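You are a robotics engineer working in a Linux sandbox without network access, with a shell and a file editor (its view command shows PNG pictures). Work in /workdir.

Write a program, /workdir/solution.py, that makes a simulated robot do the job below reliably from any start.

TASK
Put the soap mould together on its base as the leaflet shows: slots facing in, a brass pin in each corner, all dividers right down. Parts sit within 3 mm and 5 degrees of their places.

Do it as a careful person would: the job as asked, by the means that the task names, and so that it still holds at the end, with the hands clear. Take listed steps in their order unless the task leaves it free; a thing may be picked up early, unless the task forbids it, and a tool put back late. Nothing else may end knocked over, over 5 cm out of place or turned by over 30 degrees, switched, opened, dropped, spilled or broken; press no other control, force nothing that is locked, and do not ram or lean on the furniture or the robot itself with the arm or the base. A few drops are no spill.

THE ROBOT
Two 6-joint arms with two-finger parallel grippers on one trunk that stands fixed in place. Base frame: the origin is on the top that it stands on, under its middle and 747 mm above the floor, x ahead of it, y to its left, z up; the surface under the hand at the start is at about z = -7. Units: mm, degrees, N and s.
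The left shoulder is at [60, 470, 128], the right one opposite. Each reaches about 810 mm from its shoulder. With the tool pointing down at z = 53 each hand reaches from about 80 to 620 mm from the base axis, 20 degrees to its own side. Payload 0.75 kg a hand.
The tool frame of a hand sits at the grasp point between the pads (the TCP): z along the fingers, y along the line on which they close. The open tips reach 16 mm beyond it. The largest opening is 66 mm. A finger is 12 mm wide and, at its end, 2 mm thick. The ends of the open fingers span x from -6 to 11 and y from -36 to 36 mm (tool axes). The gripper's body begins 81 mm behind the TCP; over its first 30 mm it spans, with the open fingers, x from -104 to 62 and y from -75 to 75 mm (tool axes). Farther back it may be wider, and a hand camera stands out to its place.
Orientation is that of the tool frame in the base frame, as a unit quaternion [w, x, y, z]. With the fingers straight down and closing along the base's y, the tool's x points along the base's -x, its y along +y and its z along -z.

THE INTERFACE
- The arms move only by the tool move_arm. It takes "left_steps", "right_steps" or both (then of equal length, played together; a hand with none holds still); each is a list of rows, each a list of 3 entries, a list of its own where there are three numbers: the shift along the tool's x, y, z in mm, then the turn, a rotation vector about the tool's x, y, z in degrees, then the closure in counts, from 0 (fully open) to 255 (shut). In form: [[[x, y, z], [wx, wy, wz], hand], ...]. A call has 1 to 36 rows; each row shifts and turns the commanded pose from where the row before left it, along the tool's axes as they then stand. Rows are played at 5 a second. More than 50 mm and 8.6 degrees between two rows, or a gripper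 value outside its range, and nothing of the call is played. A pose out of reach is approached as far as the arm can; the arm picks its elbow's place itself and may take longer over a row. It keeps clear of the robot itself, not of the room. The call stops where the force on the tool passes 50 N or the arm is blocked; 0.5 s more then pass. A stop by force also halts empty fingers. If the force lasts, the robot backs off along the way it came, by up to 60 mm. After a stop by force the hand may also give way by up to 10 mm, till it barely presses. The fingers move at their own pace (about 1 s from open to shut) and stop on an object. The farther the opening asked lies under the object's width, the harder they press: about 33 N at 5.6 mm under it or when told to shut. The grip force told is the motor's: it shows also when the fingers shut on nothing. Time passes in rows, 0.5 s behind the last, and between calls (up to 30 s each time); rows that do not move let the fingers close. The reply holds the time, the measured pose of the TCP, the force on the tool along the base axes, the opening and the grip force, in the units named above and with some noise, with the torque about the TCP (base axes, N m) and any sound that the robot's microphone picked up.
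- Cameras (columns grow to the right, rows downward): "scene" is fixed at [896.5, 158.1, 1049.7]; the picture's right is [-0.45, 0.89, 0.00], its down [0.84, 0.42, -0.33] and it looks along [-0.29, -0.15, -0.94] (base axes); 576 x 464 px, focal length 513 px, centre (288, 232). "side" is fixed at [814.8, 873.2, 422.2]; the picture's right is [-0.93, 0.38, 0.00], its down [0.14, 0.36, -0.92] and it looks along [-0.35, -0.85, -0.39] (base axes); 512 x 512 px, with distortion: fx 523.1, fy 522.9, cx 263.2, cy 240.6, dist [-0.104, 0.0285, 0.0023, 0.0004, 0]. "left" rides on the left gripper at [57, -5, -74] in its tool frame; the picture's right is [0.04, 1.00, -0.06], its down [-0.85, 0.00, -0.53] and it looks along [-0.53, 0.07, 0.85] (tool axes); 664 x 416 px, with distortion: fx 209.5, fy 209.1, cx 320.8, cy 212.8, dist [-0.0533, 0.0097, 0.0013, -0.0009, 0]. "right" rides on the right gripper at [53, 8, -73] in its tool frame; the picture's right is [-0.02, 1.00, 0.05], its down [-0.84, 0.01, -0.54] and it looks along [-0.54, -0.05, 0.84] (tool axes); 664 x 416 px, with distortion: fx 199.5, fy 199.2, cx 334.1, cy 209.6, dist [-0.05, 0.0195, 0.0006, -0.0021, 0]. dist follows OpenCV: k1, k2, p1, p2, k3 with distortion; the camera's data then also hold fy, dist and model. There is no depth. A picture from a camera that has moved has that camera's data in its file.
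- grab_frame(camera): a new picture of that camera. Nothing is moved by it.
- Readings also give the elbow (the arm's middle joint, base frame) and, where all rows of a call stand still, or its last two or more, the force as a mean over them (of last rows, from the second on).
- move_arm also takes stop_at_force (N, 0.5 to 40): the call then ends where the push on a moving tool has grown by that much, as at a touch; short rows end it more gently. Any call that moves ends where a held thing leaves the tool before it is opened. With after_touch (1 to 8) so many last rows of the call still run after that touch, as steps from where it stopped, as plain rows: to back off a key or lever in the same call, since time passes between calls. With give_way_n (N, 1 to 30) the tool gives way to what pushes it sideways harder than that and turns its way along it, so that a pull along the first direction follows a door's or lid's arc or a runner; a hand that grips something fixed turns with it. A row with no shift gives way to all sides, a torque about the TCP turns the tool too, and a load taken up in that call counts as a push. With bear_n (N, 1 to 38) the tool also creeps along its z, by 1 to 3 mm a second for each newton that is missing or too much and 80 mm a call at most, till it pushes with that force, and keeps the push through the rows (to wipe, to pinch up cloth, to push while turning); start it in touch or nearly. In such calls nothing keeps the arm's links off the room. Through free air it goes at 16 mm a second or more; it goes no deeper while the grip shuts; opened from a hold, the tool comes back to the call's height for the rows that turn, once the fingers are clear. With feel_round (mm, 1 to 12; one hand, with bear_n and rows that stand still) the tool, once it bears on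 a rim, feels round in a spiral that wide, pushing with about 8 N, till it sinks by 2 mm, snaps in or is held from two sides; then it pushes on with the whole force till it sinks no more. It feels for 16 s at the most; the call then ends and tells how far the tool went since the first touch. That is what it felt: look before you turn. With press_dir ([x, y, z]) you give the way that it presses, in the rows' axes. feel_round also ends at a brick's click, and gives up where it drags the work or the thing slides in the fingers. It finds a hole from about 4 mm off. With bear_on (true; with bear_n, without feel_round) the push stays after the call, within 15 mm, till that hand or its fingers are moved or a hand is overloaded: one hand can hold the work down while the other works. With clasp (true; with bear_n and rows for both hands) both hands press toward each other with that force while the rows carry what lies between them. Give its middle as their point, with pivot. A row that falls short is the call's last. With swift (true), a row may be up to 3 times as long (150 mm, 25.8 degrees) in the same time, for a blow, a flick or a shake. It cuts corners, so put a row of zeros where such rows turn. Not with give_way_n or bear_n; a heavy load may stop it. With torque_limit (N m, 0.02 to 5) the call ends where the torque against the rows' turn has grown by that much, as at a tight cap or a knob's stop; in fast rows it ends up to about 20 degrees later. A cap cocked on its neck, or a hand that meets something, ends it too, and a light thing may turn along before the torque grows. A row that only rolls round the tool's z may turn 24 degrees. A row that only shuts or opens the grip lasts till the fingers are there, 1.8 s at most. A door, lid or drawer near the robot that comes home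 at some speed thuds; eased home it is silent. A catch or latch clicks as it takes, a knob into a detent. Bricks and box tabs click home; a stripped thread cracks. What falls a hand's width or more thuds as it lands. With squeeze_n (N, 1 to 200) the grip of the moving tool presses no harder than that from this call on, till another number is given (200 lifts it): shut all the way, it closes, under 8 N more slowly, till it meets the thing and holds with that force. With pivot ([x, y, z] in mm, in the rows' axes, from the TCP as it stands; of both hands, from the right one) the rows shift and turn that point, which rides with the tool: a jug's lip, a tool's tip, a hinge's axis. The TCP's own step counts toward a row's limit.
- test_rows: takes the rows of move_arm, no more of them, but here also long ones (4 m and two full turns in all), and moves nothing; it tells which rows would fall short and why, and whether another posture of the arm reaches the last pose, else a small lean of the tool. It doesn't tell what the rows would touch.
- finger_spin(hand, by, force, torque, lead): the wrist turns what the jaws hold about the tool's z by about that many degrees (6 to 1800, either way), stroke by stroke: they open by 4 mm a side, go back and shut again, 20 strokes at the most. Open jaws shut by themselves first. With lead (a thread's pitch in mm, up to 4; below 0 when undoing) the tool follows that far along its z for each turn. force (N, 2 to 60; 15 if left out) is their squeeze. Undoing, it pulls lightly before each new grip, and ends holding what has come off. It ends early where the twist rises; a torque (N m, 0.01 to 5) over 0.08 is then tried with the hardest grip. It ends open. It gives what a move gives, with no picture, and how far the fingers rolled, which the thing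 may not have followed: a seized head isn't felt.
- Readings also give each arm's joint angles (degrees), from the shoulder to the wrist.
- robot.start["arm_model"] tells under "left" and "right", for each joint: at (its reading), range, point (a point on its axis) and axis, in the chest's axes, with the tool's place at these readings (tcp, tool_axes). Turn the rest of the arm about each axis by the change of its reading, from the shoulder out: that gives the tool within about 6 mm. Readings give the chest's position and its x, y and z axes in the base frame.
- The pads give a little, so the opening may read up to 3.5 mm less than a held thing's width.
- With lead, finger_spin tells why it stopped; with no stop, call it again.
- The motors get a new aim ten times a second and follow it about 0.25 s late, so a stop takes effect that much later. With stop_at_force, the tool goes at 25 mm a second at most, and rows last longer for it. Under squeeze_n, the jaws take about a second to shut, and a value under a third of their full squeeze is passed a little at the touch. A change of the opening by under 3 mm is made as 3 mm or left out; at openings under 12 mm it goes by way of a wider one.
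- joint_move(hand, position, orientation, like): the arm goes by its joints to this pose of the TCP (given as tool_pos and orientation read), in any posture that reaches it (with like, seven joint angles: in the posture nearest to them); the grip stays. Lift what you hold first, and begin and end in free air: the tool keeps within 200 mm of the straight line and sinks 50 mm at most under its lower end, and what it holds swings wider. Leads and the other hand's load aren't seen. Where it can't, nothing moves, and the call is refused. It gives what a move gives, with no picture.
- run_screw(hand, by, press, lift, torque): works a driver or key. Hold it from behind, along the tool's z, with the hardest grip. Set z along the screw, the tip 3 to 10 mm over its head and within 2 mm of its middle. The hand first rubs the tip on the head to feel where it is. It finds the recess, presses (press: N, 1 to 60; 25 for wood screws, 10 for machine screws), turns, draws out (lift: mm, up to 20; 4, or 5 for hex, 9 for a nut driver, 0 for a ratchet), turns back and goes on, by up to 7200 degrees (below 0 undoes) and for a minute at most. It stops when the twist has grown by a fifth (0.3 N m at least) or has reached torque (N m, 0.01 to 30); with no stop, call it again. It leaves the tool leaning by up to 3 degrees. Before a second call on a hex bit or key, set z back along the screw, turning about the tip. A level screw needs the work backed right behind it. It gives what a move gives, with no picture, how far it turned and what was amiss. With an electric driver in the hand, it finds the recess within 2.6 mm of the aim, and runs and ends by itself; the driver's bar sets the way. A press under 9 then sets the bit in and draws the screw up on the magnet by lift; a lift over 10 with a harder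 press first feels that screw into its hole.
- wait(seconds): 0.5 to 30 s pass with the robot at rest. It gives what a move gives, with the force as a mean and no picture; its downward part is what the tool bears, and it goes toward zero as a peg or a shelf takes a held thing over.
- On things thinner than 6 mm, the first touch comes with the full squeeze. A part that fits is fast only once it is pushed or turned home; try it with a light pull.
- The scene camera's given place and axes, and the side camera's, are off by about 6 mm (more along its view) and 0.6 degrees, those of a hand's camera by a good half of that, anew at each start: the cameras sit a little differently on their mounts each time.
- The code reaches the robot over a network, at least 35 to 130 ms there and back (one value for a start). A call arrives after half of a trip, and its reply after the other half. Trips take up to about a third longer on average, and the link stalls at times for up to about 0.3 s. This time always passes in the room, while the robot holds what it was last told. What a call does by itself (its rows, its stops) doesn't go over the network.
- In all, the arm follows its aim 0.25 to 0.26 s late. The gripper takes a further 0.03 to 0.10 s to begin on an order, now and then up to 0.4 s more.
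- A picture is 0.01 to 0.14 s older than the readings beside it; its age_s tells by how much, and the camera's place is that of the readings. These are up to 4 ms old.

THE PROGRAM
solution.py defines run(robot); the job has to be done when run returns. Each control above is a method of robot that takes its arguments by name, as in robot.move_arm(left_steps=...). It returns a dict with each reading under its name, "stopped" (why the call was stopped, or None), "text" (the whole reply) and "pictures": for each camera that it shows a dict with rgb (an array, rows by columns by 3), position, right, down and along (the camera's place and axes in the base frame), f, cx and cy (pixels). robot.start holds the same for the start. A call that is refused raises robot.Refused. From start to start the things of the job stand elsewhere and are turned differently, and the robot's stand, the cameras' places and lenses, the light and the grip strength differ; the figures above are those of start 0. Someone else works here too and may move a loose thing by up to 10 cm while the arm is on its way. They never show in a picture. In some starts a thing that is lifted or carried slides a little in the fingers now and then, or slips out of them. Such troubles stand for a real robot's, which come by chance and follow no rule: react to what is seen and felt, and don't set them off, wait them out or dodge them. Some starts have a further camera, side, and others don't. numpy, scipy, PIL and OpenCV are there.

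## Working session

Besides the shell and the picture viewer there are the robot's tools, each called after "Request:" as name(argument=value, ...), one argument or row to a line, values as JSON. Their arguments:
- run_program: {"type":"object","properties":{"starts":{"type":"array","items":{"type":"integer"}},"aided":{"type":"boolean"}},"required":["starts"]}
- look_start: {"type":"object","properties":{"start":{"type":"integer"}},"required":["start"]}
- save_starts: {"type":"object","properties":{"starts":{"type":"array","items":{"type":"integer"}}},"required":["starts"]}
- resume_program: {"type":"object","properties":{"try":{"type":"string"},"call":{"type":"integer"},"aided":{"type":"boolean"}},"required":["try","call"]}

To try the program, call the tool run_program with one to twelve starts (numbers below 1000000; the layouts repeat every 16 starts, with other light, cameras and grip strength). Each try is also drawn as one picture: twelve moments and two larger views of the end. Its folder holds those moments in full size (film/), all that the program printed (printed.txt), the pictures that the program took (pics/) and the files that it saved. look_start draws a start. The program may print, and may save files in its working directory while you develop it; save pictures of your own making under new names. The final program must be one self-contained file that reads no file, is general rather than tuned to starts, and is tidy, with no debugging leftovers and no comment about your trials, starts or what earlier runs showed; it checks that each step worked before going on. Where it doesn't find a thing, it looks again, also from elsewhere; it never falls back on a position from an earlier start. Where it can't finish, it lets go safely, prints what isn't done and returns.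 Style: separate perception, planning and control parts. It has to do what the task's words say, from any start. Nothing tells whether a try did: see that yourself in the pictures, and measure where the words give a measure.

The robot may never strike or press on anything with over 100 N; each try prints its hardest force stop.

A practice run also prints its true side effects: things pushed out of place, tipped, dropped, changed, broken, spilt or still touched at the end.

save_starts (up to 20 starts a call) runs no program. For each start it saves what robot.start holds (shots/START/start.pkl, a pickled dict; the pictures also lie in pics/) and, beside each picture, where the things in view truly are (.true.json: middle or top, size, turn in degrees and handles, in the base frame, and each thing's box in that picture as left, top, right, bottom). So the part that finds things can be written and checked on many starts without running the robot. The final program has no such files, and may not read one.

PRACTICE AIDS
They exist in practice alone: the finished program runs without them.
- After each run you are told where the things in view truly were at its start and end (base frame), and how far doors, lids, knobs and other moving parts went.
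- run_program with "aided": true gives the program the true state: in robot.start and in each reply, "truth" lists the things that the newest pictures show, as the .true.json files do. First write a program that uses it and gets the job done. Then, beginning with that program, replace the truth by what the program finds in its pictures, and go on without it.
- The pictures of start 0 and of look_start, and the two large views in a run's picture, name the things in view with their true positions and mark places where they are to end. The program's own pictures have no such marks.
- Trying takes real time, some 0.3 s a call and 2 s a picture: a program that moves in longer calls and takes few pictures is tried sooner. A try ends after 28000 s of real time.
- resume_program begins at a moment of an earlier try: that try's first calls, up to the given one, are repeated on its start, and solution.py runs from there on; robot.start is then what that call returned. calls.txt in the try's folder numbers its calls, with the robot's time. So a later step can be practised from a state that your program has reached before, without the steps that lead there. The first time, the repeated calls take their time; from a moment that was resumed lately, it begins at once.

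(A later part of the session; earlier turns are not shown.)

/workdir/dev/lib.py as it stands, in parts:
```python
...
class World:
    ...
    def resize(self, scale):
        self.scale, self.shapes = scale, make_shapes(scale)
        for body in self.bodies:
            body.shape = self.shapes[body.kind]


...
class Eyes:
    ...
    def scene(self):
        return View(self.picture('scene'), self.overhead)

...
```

```bash
cd /workdir && cat src/g_planning.py
```

```text
# ======================================================================================================
# Planning: reach, obstacles, routes and viewpoints
# ======================================================================================================

ARM_RADIUS = 35
JOINT_RANGE = np.array([(-150, 150), (-90, 64), (33, 165), (-165, 165), (13, 120), (-168, 168)])


def strain(joints):
    """Zero for an easy posture, rising toward the joints' limits and infinite beyond them."""
    room = np.minimum(joints - JOINT_RANGE[:, 0], JOINT_RANGE[:, 1] - joints)
    return np.where((room < 0).any(-1), np.inf, (np.clip(1 - room / 12, 0, 1) ** 2).sum(-1))


def reach(arm, tools, lift, terrain):
    """The strain of working at these tool poses and of rising straight from them, with the arm clear of things."""
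    low, high = arm.linkage.joints(tools), arm.linkage.joints(shift(z=lift) @ tools)
    costs = np.where(np.abs(high - low).max(-1) < 50, (strain(low) + strain(high)) / 2, np.inf)
    room = terrain.headroom(underside(arm, low[np.isfinite(costs)]), ARM_RADIUS)
    costs[np.isfinite(costs)] += np.where(room < 0, np.inf, np.clip(1 - room / 20, 0, 1))
    return costs


@cache
def hand_points(width):
    """Points on a hand: dense ones on the fingers, sparse ones on the rest."""
    fingers = whole_fingers(width)
    fine, coarse = skin(fingers, 3.0), skin(fingers, 7.0)
    return np.vstack([fine[fine[:, 2] > -14], coarse[coarse[:, 2] <= -14]]), skin(palm_solids(), 16.0)


def underside(arm, joints):
    """Points under the upper arm and the forearm."""
    places = np.stack([f[..., :3, 3] for f in arm.linkage.frames(joints)[1:4]], -2)
    return np.concatenate(np.linspace(places[..., :2, :], places[..., 1:, :], 12)[3:], -2) - ARM_RADIUS * UP


def slices(corners, count):
    """A solid cut across into so many."""
    return [np.vstack(pair) for pair in itertools.pairwise(np.linspace(*np.split(corners, 2), count + 1))]


class Terrain:
    """How high the obstacles reach over each square millimetre of the table."""

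    CORNER, SIZE = np.array([-50, -800]), np.array([950, 1600])
    TRUNK = Node('trunk', np.eye(4), Shape([box((-60, 40), (-200, 200), (0, 900), BLACK)]))

    def __init__(self, table, bodies):
        self.table = table
        self.maps = {0: np.full(self.SIZE[::-1], table, np.float32)}
        solids = [piece for body in (self.TRUNK, *bodies) for corners in body.shape.solids
                  for piece in slices(apply(body.pose, corners), 6 if body.kind == PIN else 1)]
        for corners in sorted(solids, key=lambda c: c[:, 2].max()):
            outline = cv2.convexHull(((corners[:, :2] - self.CORNER) * 16).astype(np.int32))
            cv2.fillConvexPoly(self.maps[0], outline, float(max(corners[:, 2].max(), table)), shift=4)

    def headroom(self, points, margin):
        """The least height of each set of points over the obstacles within a margin of them."""
        if margin not in self.maps:
            disc = cv2.getStructuringElement(cv2.MORPH_ELLIPSE, (2 * margin + 1, 2 * margin + 1))
            self.maps[margin] = cv2.dilate(self.maps[0], disc)
        cells = np.clip(points[..., :2] - self.CORNER + 0.5, 0, self.SIZE - 1).astype(int)
        return (points[..., 2] - self.maps[margin][cells[..., 1], cells[..., 0]]).min(-1)

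    def crowding(self, tools, width, opening):
        """Zero where a hand has room to come down and shut, more where it is tight, infinite where not."""
        fingers, palm = (apply(tools, points) for points in hand_points(round(opening)))
        shut = apply(tools, fingertip_shape(round(width + 2)).corners)
        touching = np.maximum(-self.headroom(fingers, 0), 0)
        blocked = (touching > 3.5) | (self.headroom(shut, 0) < -0.7) | (self.headroom(palm, 7) < 4)
        tight = (touching / 4 + sum(0.4 * (self.headroom(fingers, margin) < -2) for margin in (1, 2, 4))
                 + 0.5 * (self.headroom(palm, 15) < 12))
        return np.where(blocked, np.inf, tight)


def surroundings(world, *ignored):
    return Terrain(world.table, [body for body in world.bodies if body not in ignored])


def swept_points(arm, joints):
    """Points on the arm, its hand and what it holds."""
    points = [p[::3] for p in hand_points(FULL_OPENING)] + [hand_points(0)[0][::9]]
    if arm.load is not None:
        points.append(apply(arm.load.local, arm.load.shape.edge_points[0][::8]))
    line, sides = underside(arm, joints), ARM_RADIUS * np.array([(0, 0, 0), (1, 0, 0), (-1, 0, 0), (0, 1, 0), (0, -1, 0)])
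    return np.concatenate([apply(arm.linkage.tool(joints), np.vstack(points)), *(line + side for side in sides)], -2)


def raised(arm, joints, level):
    """The posture with hand and load above a level, drawn in as far as the arm's length requires."""
    tool = shift(z=max(0, level - swept_points(arm, joints)[:, 2].min())) @ arm.linkage.tool(joints)
    wrist = arm.linkage.wrist(tool)
    excess = max(0, length(wrist[:2]) - np.sqrt(max(595 ** 2 - wrist[2] ** 2, 0)))
    found = arm.linkage.joints(shift(*(-excess * unit(wrist[:2]))) @ tool)
    return np.clip(joints + np.clip(wrap(found - joints), -50, 50), *JOINT_RANGE.T)


def balls(arm, joints):
    """Centres and radii of balls that cover an arm and its hand."""
    frames = arm.linkage.frames(joints)
    forearm = np.moveaxis(np.linspace(frames[2][..., :3, 3], frames[3][..., :3, 3], 7), 0, -2)
    return np.concatenate([apply(frames[5], HAND_BALLS[:, :3]), forearm], -2), np.r_[HAND_BALLS[:, 3], [42] * 7]


def loaded_balls(arm, joints):
    """Balls that also cover what the hand holds."""
    centres, radii = balls(arm, joints)
    if arm.load is None:
        return centres, radii
    load = apply(arm.linkage.tool(joints) @ arm.load.local, arm.load.shape.edge_points[0][::12])
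    return np.concatenate([centres, load], -2), np.r_[radii, [4] * load.shape[-2]]


def gap(first, second):
    """The least distance between two sets of balls."""
    (a, r), (b, s) = first, second
    return (length(a[..., :, None, :] - b[..., None, :, :]) - r[:, None] - s).min((-1, -2))


def route(arm, goal, terrain, other):
    """Postures that lead to a tool pose, over all obstacles and past the other arm's balls; and the room left."""
    start, end = arm.joints, arm.linkage.joints(goal)
    best, most = None, -np.inf
    for level in (0, 120, 160, 200, 250, 310):
        a, b = (raised(arm, joints, terrain.table + level) for joints in (start, end))
        across = np.linspace(a, b, 40)
        whole = np.vstack([np.linspace(start, a, 6), across, np.linspace(b, end, 6)])
        room = min(terrain.headroom(swept_points(arm, across), 15).min(),
                   gap(loaded_balls(arm, whole), other).min() + 5)
        if room > most + 3:
            best, most = [a, b, end], room
        if room > min(25, 5 + np.abs(end - start).max()):
            break
    return best, most


def parked(arm):
    return move(arm.linkage.shoulder) @ turn('z', 35 * arm.outward) @ shift(260, 0, 70) @ POINTING_DOWN


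def viewpoints(arm, target, terrain, distances, slants, dip=22):
    """Tool poses, well clear of everything, whose camera sees a target above the fingertips."""
    distance, slant, bearing, roll = combinations(distances, slants, np.arange(0, 360, 20), np.arange(0, 360, 30))
    cameras = (move(target) @ turn('z', bearing) @ turn('y', slant) @ shift(z=distance) @ turn('z', roll)
               @ POINTING_DOWN @ turn('x', -dip))
    tools = cameras @ inverse(arm.mount)
    joints = arm.linkage.joints(tools)
    sight = np.moveaxis(np.linspace(target, cameras[:, :3, 3], 16), 0, 1)
    easy = (strain(joints) < 0.6) & (terrain.headroom(sight[:, 7:], 15) > -15)
    tools, joints = tools[easy], joints[easy]
    return tools[terrain.headroom(swept_points(arm, joints), 25) > 22]


def varied(arm, tools, traits, count):
    """So many of these poses, as unlike in their traits as can be, in a short tour."""
    chosen = [int(length(traits - np.median(traits, 0)).argmin())] if len(tools) else []
    while len(chosen) < min(count, len(tools)):
        chosen.append(int(length(traits[:, None] - traits[chosen]).min(1).argmax()))
    return sorted(tools[chosen], key=lambda tool: arm.linkage.joints(tool)[5] * np.sign(1e-3 - arm.joints[5]))


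def calibration_poses(arm, target, terrain, count):
    """Views of a target in postures that differ in every joint."""
    for distance, slants in ((235, (0, 15, 30, 42)), (320, (15, 30, 42, 52))):
        tools = viewpoints(arm, target, terrain, [distance], slants)
        if len(tools) > 6 * count:
            break
    return varied(arm, tools, arm.linkage.joints(tools) * (2, 2, 1.5, 1, 1.5, 0.5), count)


def search_poses(arm, target, terrain, count):
    """Views of a target from several sides, as steep as the arm's reach allows."""
    for distance, slants in ((220, (0, 12, 24)), (240, (12, 24, 36)), (300, (24, 36, 48)), (400, (36, 48, 58))):
        tools = viewpoints(arm, target, terrain, [distance], slants)
        if len(tools) > 12 * count:
            break
    return varied(arm, tools, np.hstack([(tools @ arm.mount)[:, :3, 3], 20 * tools[:, :3, 1]]), count)


def lookouts(watcher, worker, seat, terrain):
    """Poses, the best first, from which one hand can watch the other put its part into a seat."""
    part = worker.load
    over = seat.pose @ shift(z=ENTRY[part.kind])
    target = apply(over, (0, 0, 12))
    tools = viewpoints(watcher, target, terrain, (150, 190, 240, 300, 380), (30, 42, 54, 66), 14)
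    joints, eyes = watcher.linkage.joints(tools), (tools @ watcher.mount)[:, :3, 3]
    working = [loaded_balls(worker, worker.linkage.joints(pose @ inverse(part.local)))
               for pose in (over, seat.pose, over @ shift(z=35))]
    room = np.min([gap(balls(watcher, joints), other) for other in working], 0)
    centres, radii = (a[:len(HAND_BALLS) + 7] for a in working[0])
    sight = apply(over, seat.ends * (1, 1, 0)) - eyes[:, None]
    offsets = centres - eyes[:, None, None]
    along = np.minimum(np.sum(offsets * unit(sight)[:, :, None], -1), length(sight)[..., None])
    hidden = (length(offsets - along[..., None] * unit(sight)[:, :, None]) < radii + 8).any(-1).mean(-1)
    askew = wrap(angle_between((eyes - target)[:, :2], worker.tool.pose[:2, 1]), 180)
    costs = (length(eyes - target) / 110 + 1.6 * np.sin(np.radians(askew)) ** 2 + 3 * hidden + strain(joints)
             + ((angle_between(eyes - target, UP) - 55) / 30) ** 2 + np.abs(joints[:, 5] - watcher.joints[5]) / 400)
    return [tools[k] for k in np.argsort(costs) if room[k] > 35]
```

```bash
cd /workdir && cat src/g_planning2.py
```

```text
# ======================================================================================================
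# Planning: which hand takes which part how, and where it changes hands
# ======================================================================================================

HANDOVER_COST = 1.6
BACK_OFF = 60.0
SLACK = dict.fromkeys(SLABS, 14.0) | {PIN: 8.0}


def pinch(x, z, lean, flip, shallow=0.0):
    """The tool's pose in a part's frame, with the pads on its two faces at x and z."""
    return shift(x, 0, z) @ turn('y', lean) @ turn('z', flip) @ POINTING_DOWN @ move(-PAD - shallow * UP)


def symmetries(kind):
    return turn('z', np.arange(0, 360, 10) if kind == PIN else [0, 180] if kind in DIVIDERS else [0])


def opening_for(width, slack):
    return np.minimum(width + slack, FULL_OPENING)


def backed_off(grasps, distance=BACK_OFF):
    """Grasp poses drawn back from the part, along the fingers and somewhat more across the part."""
    return move(-distance * unit(grasps[..., :3, 2] * (0.5, 1, 1))) @ grasps


@dataclass
class Grasps:
    """Ways to hold a part: tool poses in its frame, widths, costs, and extra costs for seating it so."""

    poses: np.ndarray
    widths: np.ndarray
    costs: np.ndarray
    seating: np.ndarray

    def __getitem__(self, index):
        return Grasps(self.poses[index], self.widths[index], self.costs[index], self.seating[index])

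    def clash(self, other):
        """For each pair of grasps, the cost of two hands having them at once."""
        mine, theirs = (apply(g.poses, HAND_BALLS[:, :3]).astype(np.float32) for g in (self, other))
        room = np.array([gap((hand, HAND_BALLS[:, 3]), (theirs, HAND_BALLS[:, 3])) for hand in mine])
        return np.where(room < 14, np.inf, np.clip(1 - room / 40, 0, 1))


def grasp_families(kind, scale):
    """Groups of grasps: poses, the width, the cost and the cost of seating."""
    def sweep(low, high, step=10):
        leans = np.arange(low, high + 1, step)
        return combinations(np.unique(np.r_[leans, -leans]), (0, 180))

    if kind == PIN:
        lean, flip = sweep(0, 120)
        blind = (lean * np.where(flip, -1, 1) > 10) & (np.abs(lean) < 55)
        for shallow in (0, 3):
            yield (pinch(0, HEAD_MIDDLE * scale, lean, flip, shallow), 2 * HEAD_RADIUS * scale, 0.2 * shallow,
                   (lean / 70) ** 2 + 0.4 * blind)
            for z in (14, 28, 42):
                yield pinch(0, z * scale, *sweep(60, 165, 15), shallow + 0.5), 5.6 * scale, 0.2 + 0.1 * shallow, np.inf
        return
    _, half, top = np.multiply(SLABS[kind], scale)
    spots = {LONG_WALL: [(0, 31, 0), (45, 31, 0.6)], SHORT_WALL: [(13, 31, 0), (42, 31, 0.5)],
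             LONG_DIVIDER: [(0, 29, 0), (45, 29, 0.4), (88, 29, 1.3)],
             CROSS_DIVIDER: [(0, 48, 0), (38, 31, 0.6)]}[kind]
    lean, flip = sweep(0, 60)
    for x, z, cost in sorted({(k * x * scale, z * scale, cost) for x, z, cost in spots for k in (1, -1)}):
        yield pinch(x, z, lean, flip), 2 * half, cost, (lean / 70) ** 2
        for roll in (90, -90):
            edgewise = pinch(x, 0, *sweep(0, 30, 30), shallow=max(0, 7 - half))
            yield shift(z=top / 2) @ turn('x', roll) @ edgewise, top, 1 + cost, np.inf


def all_grasps(kind, world):
    """The grasps in which the hand touches the part with its pads alone."""
    rows = [(poses, *(np.broadcast_to(value, len(poses)) for value in rest))
            for poses, *rest in grasp_families(kind, world.scale)]
    grasps = Grasps(*(np.concatenate(column) for column in zip(*rows)))
    room = np.array([[world.shapes[kind].distance(apply(pose, points)).min() for points in hand_points(round(w + 5))]
                     for pose, w in zip(grasps.poses, grasps.widths)])
    return grasps[(room > (1, 8)).all(1)]


def approach_costs(arm, tools, widths, slack, terrain, lift):
    """The cost of coming straight down to each of these tool poses, with the fingers so much wider."""
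    costs = reach(arm, tools, lift, terrain) + np.where(tools[..., 2, 2] < -0.25, 0, np.inf)
    for width in np.unique(widths):
        chosen = np.isfinite(costs) & (widths == width)
        costs[chosen] += terrain.crowding(tools[chosen], width, opening_for(width, slack))
    return costs


class Transfers:
    """The ways in which one kind of part can get from where it lies into its seats."""

    def __init__(self, kind, world, arms):
        self.kind, self.world, self.arms = kind, world, arms
        self.grasps, self.turns = all_grasps(kind, world), symmetries(kind)
        self.lift, self.overshoot = ENTRY[kind] * world.scale + 14, shift(z=-6 * (kind in DIVIDERS))
        x, z, yaw, pitch, roll = combinations((390, 450), (170, 220), np.arange(0, 360, 20),
                                              (-70, -35, 0, 35, 70), (-90, -45, 0, 45, 90))
        self.meetings = (shift(x, 0, world.table + z) @ turn('z', yaw) @ turn('y', pitch) @ turn('x', roll)
                         @ move(-world.shapes[kind].centre))
        self.meeting_costs = z / 1000 + (kind != PIN) * ((pitch / 100) ** 2 + (roll / 150) ** 2)
        self.skyline = Terrain(world.table + 95, world.of_kind(LEAFLET))
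        self.offers = [self.offer_costs(arm, self.grasps) for arm in arms]
        chances = np.exp(-10 * self.offers[0]).T @ np.exp(-10 * self.offers[1])
        with np.errstate(divide='ignore'):
            passing = HANDOVER_COST + self.grasps.clash(self.grasps) - np.minimum(np.log(chances) / 10, 0)
        self.passing = [passing, passing.T]

    def offer_costs(self, arm, grasps):
        """For each meeting place and grasp, the cost of a hand being there and backing off."""
        tools = self.meetings[:, None] @ grasps.poses
        near, far = (arm.linkage.joints(t) for t in (tools, self.meetings[:, None] @ backed_off(grasps.poses)))
        costs = strain(near) + strain(far) + np.where(np.abs(near - far).max(-1) < 30, 0, np.inf)
        easy = np.isfinite(costs)
        centres, radii = balls(arm, near[easy])
        costs[easy] += np.where(self.skyline.headroom(centres - np.outer(radii, UP), 45) > 10, 0, np.inf)
        return costs + self.meeting_costs[:, None] / 2

    def pick_costs(self, arm, part, terrain):
        """For each of the part's symmetries and each grasp, the cost of picking it up."""
        tools = part.pose @ self.turns[:, None] @ self.grasps.poses
        slant = angle_between(tools[..., :3, 2], -UP)
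        askew = np.abs(90 - angle_between(tools[..., :3, 1], UP))
        costs = approach_costs(arm, tools, self.grasps.widths, SLACK[self.kind], terrain, 35)
        return costs + self.grasps.costs + (slant / 80) ** 2 + (askew / 35) ** 2

    def seat_costs(self, arm, grasps, seats, terrain):
        """For each seat, symmetry and grasp, the cost of putting the part in."""
        tools = self.overshoot @ np.array([seat.pose for seat in seats])[:, None, None] @ self.turns[:, None] @ grasps.poses
        able = np.isfinite(grasps.seating)
        costs = np.full(tools.shape[:3], np.inf)
        costs[..., able] = approach_costs(arm, tools[:, :, able], grasps.widths[able], 8, terrain, self.lift)
        return 1.5 * costs + grasps.seating

    def to_go(self, final):
        """For each hand and grasp, the least cost up to the end, by way of up to three handovers."""
        costs = final
        for _ in range(3):
            costs = [np.minimum(final[k], (self.passing[k] + self.grasps.costs + costs[1 - k]).min(1)) for k in (0, 1)]
        return costs

    def to_hold(self, part, terrain):
        """For each hand and grasp, the least cost of coming to hold a part so."""
        picked = costs = [self.pick_costs(arm, part, terrain).min(0) for arm in self.arms]
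        for _ in range(2):
            costs = [np.minimum(picked[k], (self.passing[k] + costs[1 - k]).min(1) + self.grasps.costs) for k in (0, 1)]
        return costs

    def remaining(self, seats):
        terrain = surroundings(self.world, *self.world.loose(self.kind), *[seat.occupant for seat in seats])
        return self.to_go([self.seat_costs(arm, self.grasps, seats, terrain).min((0, 1)) for arm in self.arms]), terrain

    def best_pick(self, parts, seats, ignored=()):
        """The cheapest way to pick up one of these parts for one of these seats, or for putting it down again."""
        onward = self.remaining(seats)[0] if seats else [self.grasps.seating] * 2
        options = []
        for part in parts:
            terrain = surroundings(self.world, part, *ignored)
            for arm, rest in zip(self.arms, onward):
                costs = self.pick_costs(arm, part, terrain) + rest
                for failed in part.failed_picks:
                    tools = part.pose @ self.turns[:, None] @ self.grasps.poses
                    costs += 1.5 * np.exp(-length((tools - failed)[..., :3, :] / (0.5, 0.5, 0.5, 10)).sum(-1) / 2)
                k, g = np.unravel_index(costs.argmin(), costs.shape)
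                options.append(Pick(costs[k, g], arm, part, self.turns[k], self.grasps[g]))
        return min(options, key=lambda option: option.cost)

    def next_move(self, arm, seats):
        """What to do with the part in a hand: seat it, or pass it to the other hand."""
        other = 1 - self.arms.index(arm)
        held = replace(arm.grasp, poses=inverse(arm.load.local))[None]
        onward, terrain = self.remaining(seats)
        direct = self.seat_costs(arm, held, seats, terrain)[..., 0]
        passing = (self.offer_costs(arm, held) + self.offers[other] + held.clash(self.grasps)
                   + HANDOVER_COST + self.grasps.costs + onward[other])
        for index in np.argsort(passing, axis=None)[:60]:
            m, g = np.unravel_index(index, passing.shape)
            if passing[m, g] >= direct.min():
                break
            taker, grasp = self.arms[other], self.grasps[g]
            giving = arm.linkage.joints(self.meetings[m] @ held.poses[0])
            taking = taker.linkage.joints(self.meetings[m] @ grasp.poses)
            waiting = self.meetings[m] @ backed_off(grasp.poses)
            if (gap(balls(arm, giving), balls(taker, taking)) > 13
                    and route(taker, waiting, terrain, loaded_balls(arm, giving))[1] > 15):
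                return Handover(arm, taker, self.meetings[m], grasp)
        s, k = np.unravel_index(direct.argmin(), direct.shape)
        return Seating(arm, seats[s], self.turns[k]) if np.isfinite(direct[s, k]) else None


Pick = namedtuple('Pick', 'cost arm part turn grasp')
Handover = namedtuple('Handover', 'giver taker meeting grasp')
Seating = namedtuple('Seating', 'arm seat turn')


def free_spot(arm, world, shoulders):
    """A clear place on the table, between the things and the robot, for standing the held part on."""
    part, terrain = arm.load, surroundings(world, arm.load)
    x, y, yaw = combinations(np.arange(150, 700, 15), np.arange(-650, 650, 15), np.arange(0, 360, 30))
    poses = shift(x, y, world.table) @ turn('z', yaw)
    feet = apply(poses, np.linspace(part.shape.low, part.shape.high, 9) * (1, 0, 0) + UP)
    known = np.vstack([apply(body.pose, body.shape.corners) for body in world.stands] + shoulders)
    planes = ConvexHull(known[:, :2]).equations
    outside = (feet[..., :2] @ planes[:, :2].T + planes[:, 2]).max((1, 2))
    from_robot = np.min([length(feet - foot * (1, 1, 0)).min(1) for foot in shoulders + [np.zeros(3)]], 0)
    clear = (outside < 45) & (from_robot > 170) & (terrain.headroom(feet, 25) > 0)
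    poses, feet, outside = poses[clear], feet[clear], outside[clear]
    widths = np.full(len(poses), arm.grasp.widths)
    costs = approach_costs(arm, poses @ inverse(part.local), widths, 14, terrain, 50)
    costs += outside.clip(0) / 100 + sum(0.4 * (terrain.headroom(feet, margin) < 0) for margin in (40, 55))
    for pin in world.loose(PIN):
        costs += np.clip(2 - length(feet - pin.centre).min(1) / 60, 0, 2)
    return poses[costs.argmin()] if np.isfinite(costs).any() else None


# ======================================================================================================
# Planning: drawing the base into reach
# ======================================================================================================


class BaseMover:
    """Finds the pose, close to the base's own, in which the seats are easiest to reach, and drags toward it."""

    MOST_SHIFT, MOST_TURN, GYRATION = 40.0, 22.0, 120.0

    def __init__(self, world, arms, transfers):
        self.world, self.arms, self.home = world, arms, world.base.pose
        self.terrain = surroundings(world, world.base)
        edges = world.base.shape.edge_points[0]
        self.footprint = edges[edges[:, 2] < -25][::3]
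        self.options, built = [], [world.base]
        for transfer in transfers:
            seats = world.free_seats(transfer.kind)
            self.options += [self.seat_options(transfer, seat, holding, Terrain(world.table, built))
                             for holding in [self.holding_costs(transfer)] for seat in seats]
            built += [Node(seat.kind, seat.pose, world.shapes[seat.kind]) for seat in seats]
        self.target = self.best_pose()

    def holding_costs(self, transfer):
        parts = self.world.of_kind(transfer.kind)
        costs = [transfer.to_hold(part, surroundings(self.world, *parts)) for part in parts]
        return np.min(costs + [np.full((2, len(transfer.grasps.poses)), 6)], 0)

    @staticmethod
    def seat_options(transfer, seat, holding, terrain):
        """The tool poses, in the base's frame, that fill a seat, their costs for each arm, and the lift."""
        able = np.isfinite(transfer.grasps.seating)
        grasps, turns = transfer.grasps[able], transfer.turns[::3 if seat.kind == PIN else 1]
        tools = seat.local @ turns[:, None] @ grasps.poses
        crowding = terrain.crowding(transfer.overshoot @ seat.world.base.pose @ tools, grasps.widths[0], grasps.widths[0] + 8)
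        costs = 1.5 * crowding + grasps.seating + holding[:, None, able]
        return tools[np.isfinite(crowding)], costs[:, np.isfinite(crowding)], transfer.lift

    def costs(self, poses):
        """For each pose of the base, the cost of filling all seats."""
        total = np.zeros(len(poses))
        for tools, costs, lift in self.options:
            each = [(1.5 * reach(arm, poses[:, None] @ tools, lift, self.terrain) + cost).min(1, initial=25)
                    for arm, cost in zip(self.arms, costs)]
            total += np.minimum(*each)
        return total

    def distance(self, poses, pose):
        turned = np.radians(wrap(heading(poses) - heading(pose)))
        return np.hypot(length((poses - pose)[..., :2, 3]), self.GYRATION * turned)

    def excess(self, poses):
        """How much of the allowed shift or turn is used up."""
        return np.maximum(length((poses - self.home)[..., :2, 3]) / self.MOST_SHIFT,
                          np.abs(wrap(heading(poses) - heading(self.home))) / self.MOST_TURN)

    def clear(self, poses, margin):
        return self.terrain.headroom(apply(poses, self.footprint), margin) > 0

    def best_pose(self):
        steps = np.linspace(-0.97, 0.97, 9)
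        x, y, yaw = combinations(steps * self.MOST_SHIFT, steps * self.MOST_SHIFT, steps * self.MOST_TURN)
        poses = shift(x, y) @ self.home @ turn('z', yaw)
        poses = poses[(self.excess(poses) <= 1) & (x <= 10) & (self.clear(poses, 8) | (self.excess(poses) < 0.01))]
        nearness = np.exp(-(self.distance(poses[:, None], poses) / 11) ** 2)
        return poses[(nearness @ self.costs(poses) / nearness.sum(1) + self.distance(poses, self.home) / 60).argmin()]

    def good_enough(self):
        now, best = self.costs(np.array([self.world.base.pose, self.target]))
        return self.excess(self.world.base.pose) < 1.13 and now < best + 2.5

    def drags(self, grasps, pulls):
        """The poses that the base runs through when a point of it is pulled along a straight line."""
        poses = [np.broadcast_to(self.world.base.pose, grasps.shape)]
        for _ in range(5):
            lever = np.cross(UP, (poses[-1] @ grasps - poses[-1])[:, :3, 3])
            swing = np.sum(lever * pulls / 5, 1) / (self.GYRATION ** 2 + length(lever) ** 2)
            poses.append(move(pulls / 5 - lever * swing[:, None]) @ poses[-1] @ turn('z', np.degrees(swing)))
        return np.stack(poses[1:], 1)

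    def next_drag(self):
        """The arm, its grasp on the rim and the base's poses for the drag that comes closest to the target."""
        base, scale = self.world.base.pose, self.world.scale
        side, along, lean, flip = combinations(range(4), np.linspace(-1, 1, 9), (-35, -20, 0, 20, 35), (0, 180))
        grasps = (turn('z', 90 * side) @ shift(0, np.where(side % 2, 135.5, 88.5) * scale)
                  @ pinch(along * np.where(side % 2, 66, 115) * scale, 7 + np.abs(lean) / 25, lean, flip))
        best, least = None, self.distance(base, self.target) - 2
        for arm in self.arms:
            costs = 8 * approach_costs(arm, base @ grasps, np.full(len(grasps), 11), 11, self.terrain, 30)
            g, x, y = combinations(np.flatnonzero(np.isfinite(costs)), *[np.arange(-15, 16, 7.5)] * 2)
            paths = self.drags(grasps[g], (self.target @ grasps[g] - base @ grasps[g])[:, :3, 3] * (1, 1, 0)
                               + np.c_[x, y, 0 * x])
            ends = paths[:, -1]
            costs = (costs[g] + np.abs(lean[g]) / 12 + 8 * reach(arm, ends @ grasps[g], 30, self.terrain)
                     + self.distance(ends, self.target) + 60 * np.maximum(self.excess(ends) - 1, 0)
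                     + 3 * np.sum(~self.clear(paths, 2), 1))
            if costs.min(initial=np.inf) < least:
                least, best = costs.min(), (arm, grasps[g[costs.argmin()]], paths[costs.argmin()])
        return best
```

```bash
cd /workdir && cat dev/trace_body.py | head -150; ls runs | tr '\n' ' '; ls runs/015_start25 | grep -v -E '^(o|s|job)[0-9]' | tr '\n' ' '; cut -c1-170 runs/01[56]_start25/log.txt | head -30
```

```text
# dev tracing: wraps the program's classes; writes log.txt, overlays oNNN.jpg and snapshots sNNN.pkl
import pickle,time,traceback,functools
np.set_printoptions(precision=1,suppress=True,linewidth=250,floatmode='fixed')
_S=dict(n=0,calls=0,clock=0,truth=None,job=None,seat=None,depth=0,outl=None); _LOG=open('log.txt','w')
def _f(v): return '['+' '.join(f'{x:.1f}' for x in np.ravel(v))+']'
def _log(*a): print(f"{_S['calls']:4d} {_S['clock']:5.0f}"+' '*_S['depth'],*[_f(x) if isinstance(x,(np.ndarray,tuple)) else f'{x:.2f}' if isinstance(x,(float,np.floating)) else x for x in a],file=_LOG,flush=True)
def _draw(o,sc=2):
    v=o.view; im=cv2.resize(v.rgb[...,::-1].astype(np.uint8),None,fx=sc,fy=sc,interpolation=cv2.INTER_CUBIC)
    if len(o):
        sp=o.support(); px,_=o.update()
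        for p,s in zip(px,sp): cv2.circle(im,tuple(((p+.5)*sc*16-8).astype(int).tolist()),16,(0,255,0) if s>.5 else (255,0,255),-1,cv2.LINE_AA,4)
    return im
class _Robot:
    def __init__(s,r): s.r=r; s.start=r.start; s.Refused=r.Refused
    def __getattr__(s,name):
        if name.startswith('__'): raise AttributeError(name)
        def call(**k):
            r=getattr(s.r,name)(**k); _S['calls']+=1; _S['clock']=r.get('clock',_S['clock'])
            if r.get('truth'): _S['truth']=r['truth']
            if name=='grab_frame': _S.setdefault('pics',[]).append(r['pictures'][k['camera']])
            else:
                odd=[l for l in r['text'].split('\n') if any(w in l.lower() for w in('sound','heard','thud','click','stopped','short'))]
                if odd: _log('!!',' | '.join(odd)[:300])
            return r
        return call
class _P(pickle.Pickler):
    def persistent_id(s,o):
        if isinstance(o,_Robot): return 'robot'
        if isinstance(o,Transfers): return 'transfers'
        if isinstance(o,Shape): return 'shape'
    def reducer_override(s,o):
        if isinstance(o,type) and globals().get(o.__name__) is o and o.__name__ in('Node','Body','Arm','World','Seat','Eyes','Hands','Job','Linkage','Grasps','Freedom'): return eval,(f"__import__('sys')._classes['{o.__name__}']",)
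        return NotImplemented
class _U(pickle.Unpickler):
    def persistent_load(s,i): return _S.get('robot') if i=='robot' else None
def _save(name,obj):
    try: _P(open(name,'wb')).dump(obj)
    except Exception as e: _log('save failed',repr(e))
def _restore(name):
    import sys; sys._classes=globals(); o=_U(open(name,'rb')).load(); job=o[0] if isinstance(o,tuple) else o; job.world.resize(job.world.scale)
    for a in job.arms: a.tool.shape=hand_shape(round(a.width))
    return o
def _short(x):
    if isinstance(x,Arm): return x.side
    if isinstance(x,Seat): _S['seat']=x; return f'seat({x.kind} {x.place[0]:.0f},{x.place[1]:.0f})'
    if isinstance(x,Node): return f'{x.kind}@{_f(x.centre)}'
    if isinstance(x,Grasps): return f'g(pad{_f(apply(x.poses,PAD))} z{_f(x.poses[:3,2])} x{_f(x.poses[:3,0])} w{x.widths:.1f})'
    if isinstance(x,np.ndarray) and x.shape[-2:]==(4,4): x=x.reshape(-1,4,4)[-1]; return f'{_f(x[:3,3])}/{heading(x):.0f}/{angle_between(x[:3,2],UP):.0f}'
    if isinstance(x,np.ndarray): return _f(x)
    if isinstance(x,tuple) and hasattr(x,'cost'): return f'cost {x.cost:.1f}'
    return str(x)[:30] if isinstance(x,(str,int,float)) else ''
def _wrap(cls,name,after=None,before=None):
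    if not hasattr(cls,name): return
    f=getattr(cls,name)
    def g(self,*a,**k):
        if before: before(self,*a)
        _log(name.upper(),*map(_short,a)); _S['depth']+=1
        try: r=f(self,*a,**k)
        except Trouble as e:
            if not hasattr(e,'told'): e.told=1; _log('TROUBLE',e)
            raise
        finally: _S['depth']-=1
        if after: after(self,r,*a)
        return r
    setattr(cls,name,g)
_w0,_o0=Eyes.watch,Eyes.outlines
def _outl(self,*a): _S['outl']=r=_o0(self,*a); return r
def _watch(self,arms,anchors,subject,*a,**k):
    _S['n']+=1; n=_S['n']; _S['pics']=[]; l0=subject.node.local; _save(f's{n:03d}.pkl',(_S['job'],arms,anchors,subject,a,k,_S['calls'])); r=_w0(self,arms,anchors,subject,*a,**k)
    cv2.imwrite(f'o{n:03d}.jpg',np.hstack([_draw(o) for o in _S['outl']])); b=subject.node; s=_S['seat']
    rel=('rel',to_twist(s.relative(b))) if s is not None and s.kind==b.kind and length(s.relative(b)[:2,3])<15 else ()
    _log(f'o{n:03d}',f'ev {r[0]:.2f} {r[1]:.2f} d',to_twist(inverse(subject.offset)@inverse(l0)@b.local@subject.offset),'r',*[round(length((x.tool.pose-x.tool.local)[:3,3])) for x in arms],*rel); return r
Eyes.watch,Eyes.outlines=_watch,_outl
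def _state(job,*a): _log('  known:',' '.join(f"{b.kind[0]}{b.kind.split()[-1][0]}({b.centre[0]:.0f},{b.centre[1]:.0f},{b.centre[2]:.0f};{angle_between(b.pose[:3,2],UP):.0f})" for b in job.world.bodies))
def _sheet(self,r,views):
    _S['n']+=1; ims=[cv2.resize(_draw(Outline(v,self.world.bodies),1),(664,416)) for v in views[:1]+views[1:][-5:]]; ims+=[ims[0]*0]*(6-len(ims))
    cv2.imwrite(f"o{_S['n']:03d}.jpg",np.vstack([np.hstack(ims[:3]),np.hstack(ims[3:])])); _log(f"o{_S['n']:03d} missing",[k for k in SEATS if self.world.missing(k)])
def _chk(job,*a): _save(f"job{_S['calls']}.pkl",job)
for _n in('pick','hand_over','insert','put_down','drag_base','push_down','nudge'): _wrap(Hands,_n)
_wrap(Hands,'post_watcher',lambda s,r,w,seat:_log('  dist',[round(length((x.tool.pose@x.mount)[:3,3]-seat.pose[:3,3])) for x in r],'q',w.joints))
_wrap(Job,'survey',_state); _wrap(Job,'take_stock',_state,_chk); _wrap(Job,'fetch',None,_chk); _wrap(Job,'deliver',None,_chk); _wrap(Job,'pick'); _wrap(Job,'draw_base',lambda j,r:_log('  base',_short(j.world.base.pose)),_chk); _wrap(Eyes,'find_missing',_sheet)
_wrap(BaseMover,'best_pose',lambda m,r:_log('  home',_short(m.home),'target',_short(r),m.costs(np.array([m.home,r]))))
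_wrap(Arm,'take',lambda a,r,p,g:_log('  width',a.width,'inhand',to_twist(p.local@g.poses)))
_p0=Arm.press
def _press(self,f,*a,**k): z=self.tool.pose[:3,3]; _p0(self,f,*a,**k); _log('press',np.min(np.array(f)[:,2]),'moved',self.tool.pose[:3,3]-z)
Arm.press=_press
for _n in('enter','sink'): _wrap(Insertion,_n,lambda s,r,*a:None if r else _log('  failed'),lambda s,*a:_S.update(ins=s))
_s0=Arm.slide
def _slide(self,pose,*a,**k):
    _s0(self,pose,*a,**k); i=_S.get('ins')
    if i is not None and i.part is self.load:
        I=inverse(i.seat.pose); g=to_twist(I@pose@i.part.local); t=to_twist(I@i.part.pose); _log('. aim',g[:3],'err',t-g)
Arm.slide=_slide
_i0=Job.__init__
def _init(self,robot):
    _S['job']=self
    if not robot.start.get('clock',0): _i0(self,robot)
    else:
        name=open('/workdir/dev/resume.txt').read().strip(); self.__dict__.update(_restore(name).__dict__); self.transfers={k:Transfers(k,self.world,self.arms) for k in SEATS}
        _S['calls']=int(name.split('job')[-1][:-4]); Job.survey=lambda s:None
        if len(self.world.mould)>1: Job.draw_base=lambda s:None
Job.__init__=_init
_run0=run
def run(robot):
    t=time.process_time(); _S['robot']=_Robot(robot)
    try: _run0(_S['robot'])
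    except Exception: _log(traceback.format_exc()); print('CRASH',traceback.format_exc()[-300:])
    w=_S['job'].world
    if w.of_kind(BASE): _log('END cpu',round(time.process_time()-t),' '.join(s.kind[0]+s.kind.split()[-1][0]+(_f(s.misfit(s.occupant)) if s.occupant else '-') for s in w.seats))
002_start3 003_start0 004_start0 005_start0 008_start0 008_start15 008_start3 009_start3 009_start30 009_start4 009_start9 010_start3 010_start4 010_start9 011_start3 012_start3 013_start3 013_start9 014_start16 014_start17 014_start18 014_start20 014_start21 014_start22 014_start23 014_start24 014_start25 014_start26 014_start28 014_start30 015_start16 015_start18 015_start20 015_start23 016_start16 016_start17 016_start18 016_start19 016_start20 016_start21 016_start23 016_start25 016_start26 016_start27 017_start20 018_start20 019_start20    0     0 SURVEY
  41   121  FIND_MISSING 
  41   121  o001 missing []
  41   121   known: ll(196,-42,129;0) bb(445,-2,14;0) wb(434,-302,0;0) pb(515,290,14;0) lw(429,-348,27;0) lw(432,-395,27;0) sw(444,-211,27;1) sw(440,-257,28;1) ld(434,-30
  41   121 DRAW_BASE
  41   121  BEST_POSE
  41   121    home [445.0 -2.4 25.1]/87/0 target [415.9 17.0 25.1]/71/0 [8.5 5.2]
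  41   121  DRAG_BASE right [-130.3 -3.4 15.5]/90/180 [416.1 18.0 25.1]/71/0
  43   156   o002 ev 0.11 0.35 d [-0.0 -2.4 -0.0 -0.0 0.0 1.4] r 0
  43   156   TROUBLE the base is not where it should be
  43   156 END cpu 62 lw- lw- sw- sw- pp- pp- pp- pp- ld- cd- cd- cd- cd-ls: cannot access 'runs/015_start25': No such file or directory
```

```bash
cd /workdir && grep -h -B3 "TROUBLE" runs/016_start{19,27}/log.txt | cut -c1-150 | head -24; python - <<'E'
import cv2,numpy as np,glob
def rd(p,w=664,h=416): return cv2.resize(cv2.imread(p),(w,h),interpolation=cv2.INTER_AREA)
f=sorted(glob.glob('runs/016_start25/film/*.png'))
a=cv2.imread('runs/019_start20/o037.jpg')
import subprocess
n19=subprocess.getoutput("grep -B1 TROUBLE runs/016_start19/log.txt | grep -o 'o0[0-9][0-9]' | head -1")
n27=subprocess.getoutput("grep -B1 TROUBLE runs/016_start27/log.txt | grep -o 'o0[0-9][0-9]' | head -1")
r1=np.hstack([rd(f[0]),rd(f[-1]),rd(f'runs/016_start27/{n27}.jpg')])
r2=np.hstack([cv2.resize(a,(1328,416),interpolation=cv2.INTER_AREA),rd(f'runs/016_start19/{n19}.jpg')])
r3=np.hstack([rd('runs/016_start26/film/'+sorted(__import__('os').listdir('runs/016_start26/film'))[-1]),rd(sorted(glob.glob('runs/014_start24/pics/*scene.png'))[-1]),rd('runs/019_start20/o038.jpg')])
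cv2.imwrite('v/a.png',np.vstack([r1,r2,r3]))
E
```

```text
  91   239   PICK right long wall@[497.6 -334.4 23.9] g(pad[-42.3 0.0 29.2] z[0.8 0.0 -0.6] x[-0.6 0.0 -0.8] w15.1)
  94   250    o012 ev 0.60 0.82 d [0.8 0.8 -0.1 -0.4 0.4 -0.2] r 2
  99   254    o013 ev 0.23 0.82 d [-0.6 0.3 0.0 -0.2 0.2 -0.3] r 2
  99   254    TROUBLE the long wall is not where it was
--
 779  1309   press -12.00 moved [0.0 0.1 -0.1]
 781  1309   o167 ev 0.69 0.78 d [-0.0 -0.0 0.0 0.0 0.0 0.0] r 1 1 rel [0.4 -0.0 5.0 -0.7 -0.9 -0.5]
 784  1312   o168 ev 0.46 0.77 d [-0.4 -0.3 0.6 0.0 -0.1 0.2] r 1 1 rel [-0.3 0.4 49.1 -0.4 -0.7 -0.5]
 784  1312   TROUBLE the cross divider does not go in
--
 911  1498   press -12.00 moved [0.0 0.0 0.0]
 913  1498   o198 ev 0.65 0.71 d [0.0 -0.0 -0.0 -0.0 0.0 -0.0] r 1 1 rel [0.8 0.7 4.8 -0.3 -0.9 -0.1]
 916  1500   o199 ev 0.48 0.74 d [-0.2 -0.2 0.6 -0.0 -0.3 0.2] r 1 1 rel [0.9 1.1 48.1 -0.0 -0.4 0.0]
 916  1500   TROUBLE the cross divider does not go in
--
1025  1667   press -12.00 moved [0.1 0.2 0.0]
1027  1667   o224 ev 0.68 0.74 d [0.0 0.0 -0.0 -0.0 0.1 0.1] r 1 1 rel [0.9 -0.3 3.8 -0.6 -1.4 -0.5]
1030  1670   o225 ev 0.48 0.75 d [-0.1 -0.3 0.7 0.0 -0.2 0.2] r 1 1 rel [0.8 0.3 49.6 -0.4 -1.1 -0.5]
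1030  1670   TROUBLE the cross divider does not go in
--
  41   114    home [499.8 -69.5 31.4]/-179/0 target [461.0 -69.5 31.4]/175/0 [39.0 11.9]
  41   114  DRAG_BASE right [128.1 34.6 15.5]/-90/180 [461.0 -68.9 31.4]/176/0
  43   149   o002 ev 0.32 0.55 d [-0.5 0.1 -0.0 0.0 -0.0 -0.2] r 1
  43   149   TROUBLE the base is not where it should be
```

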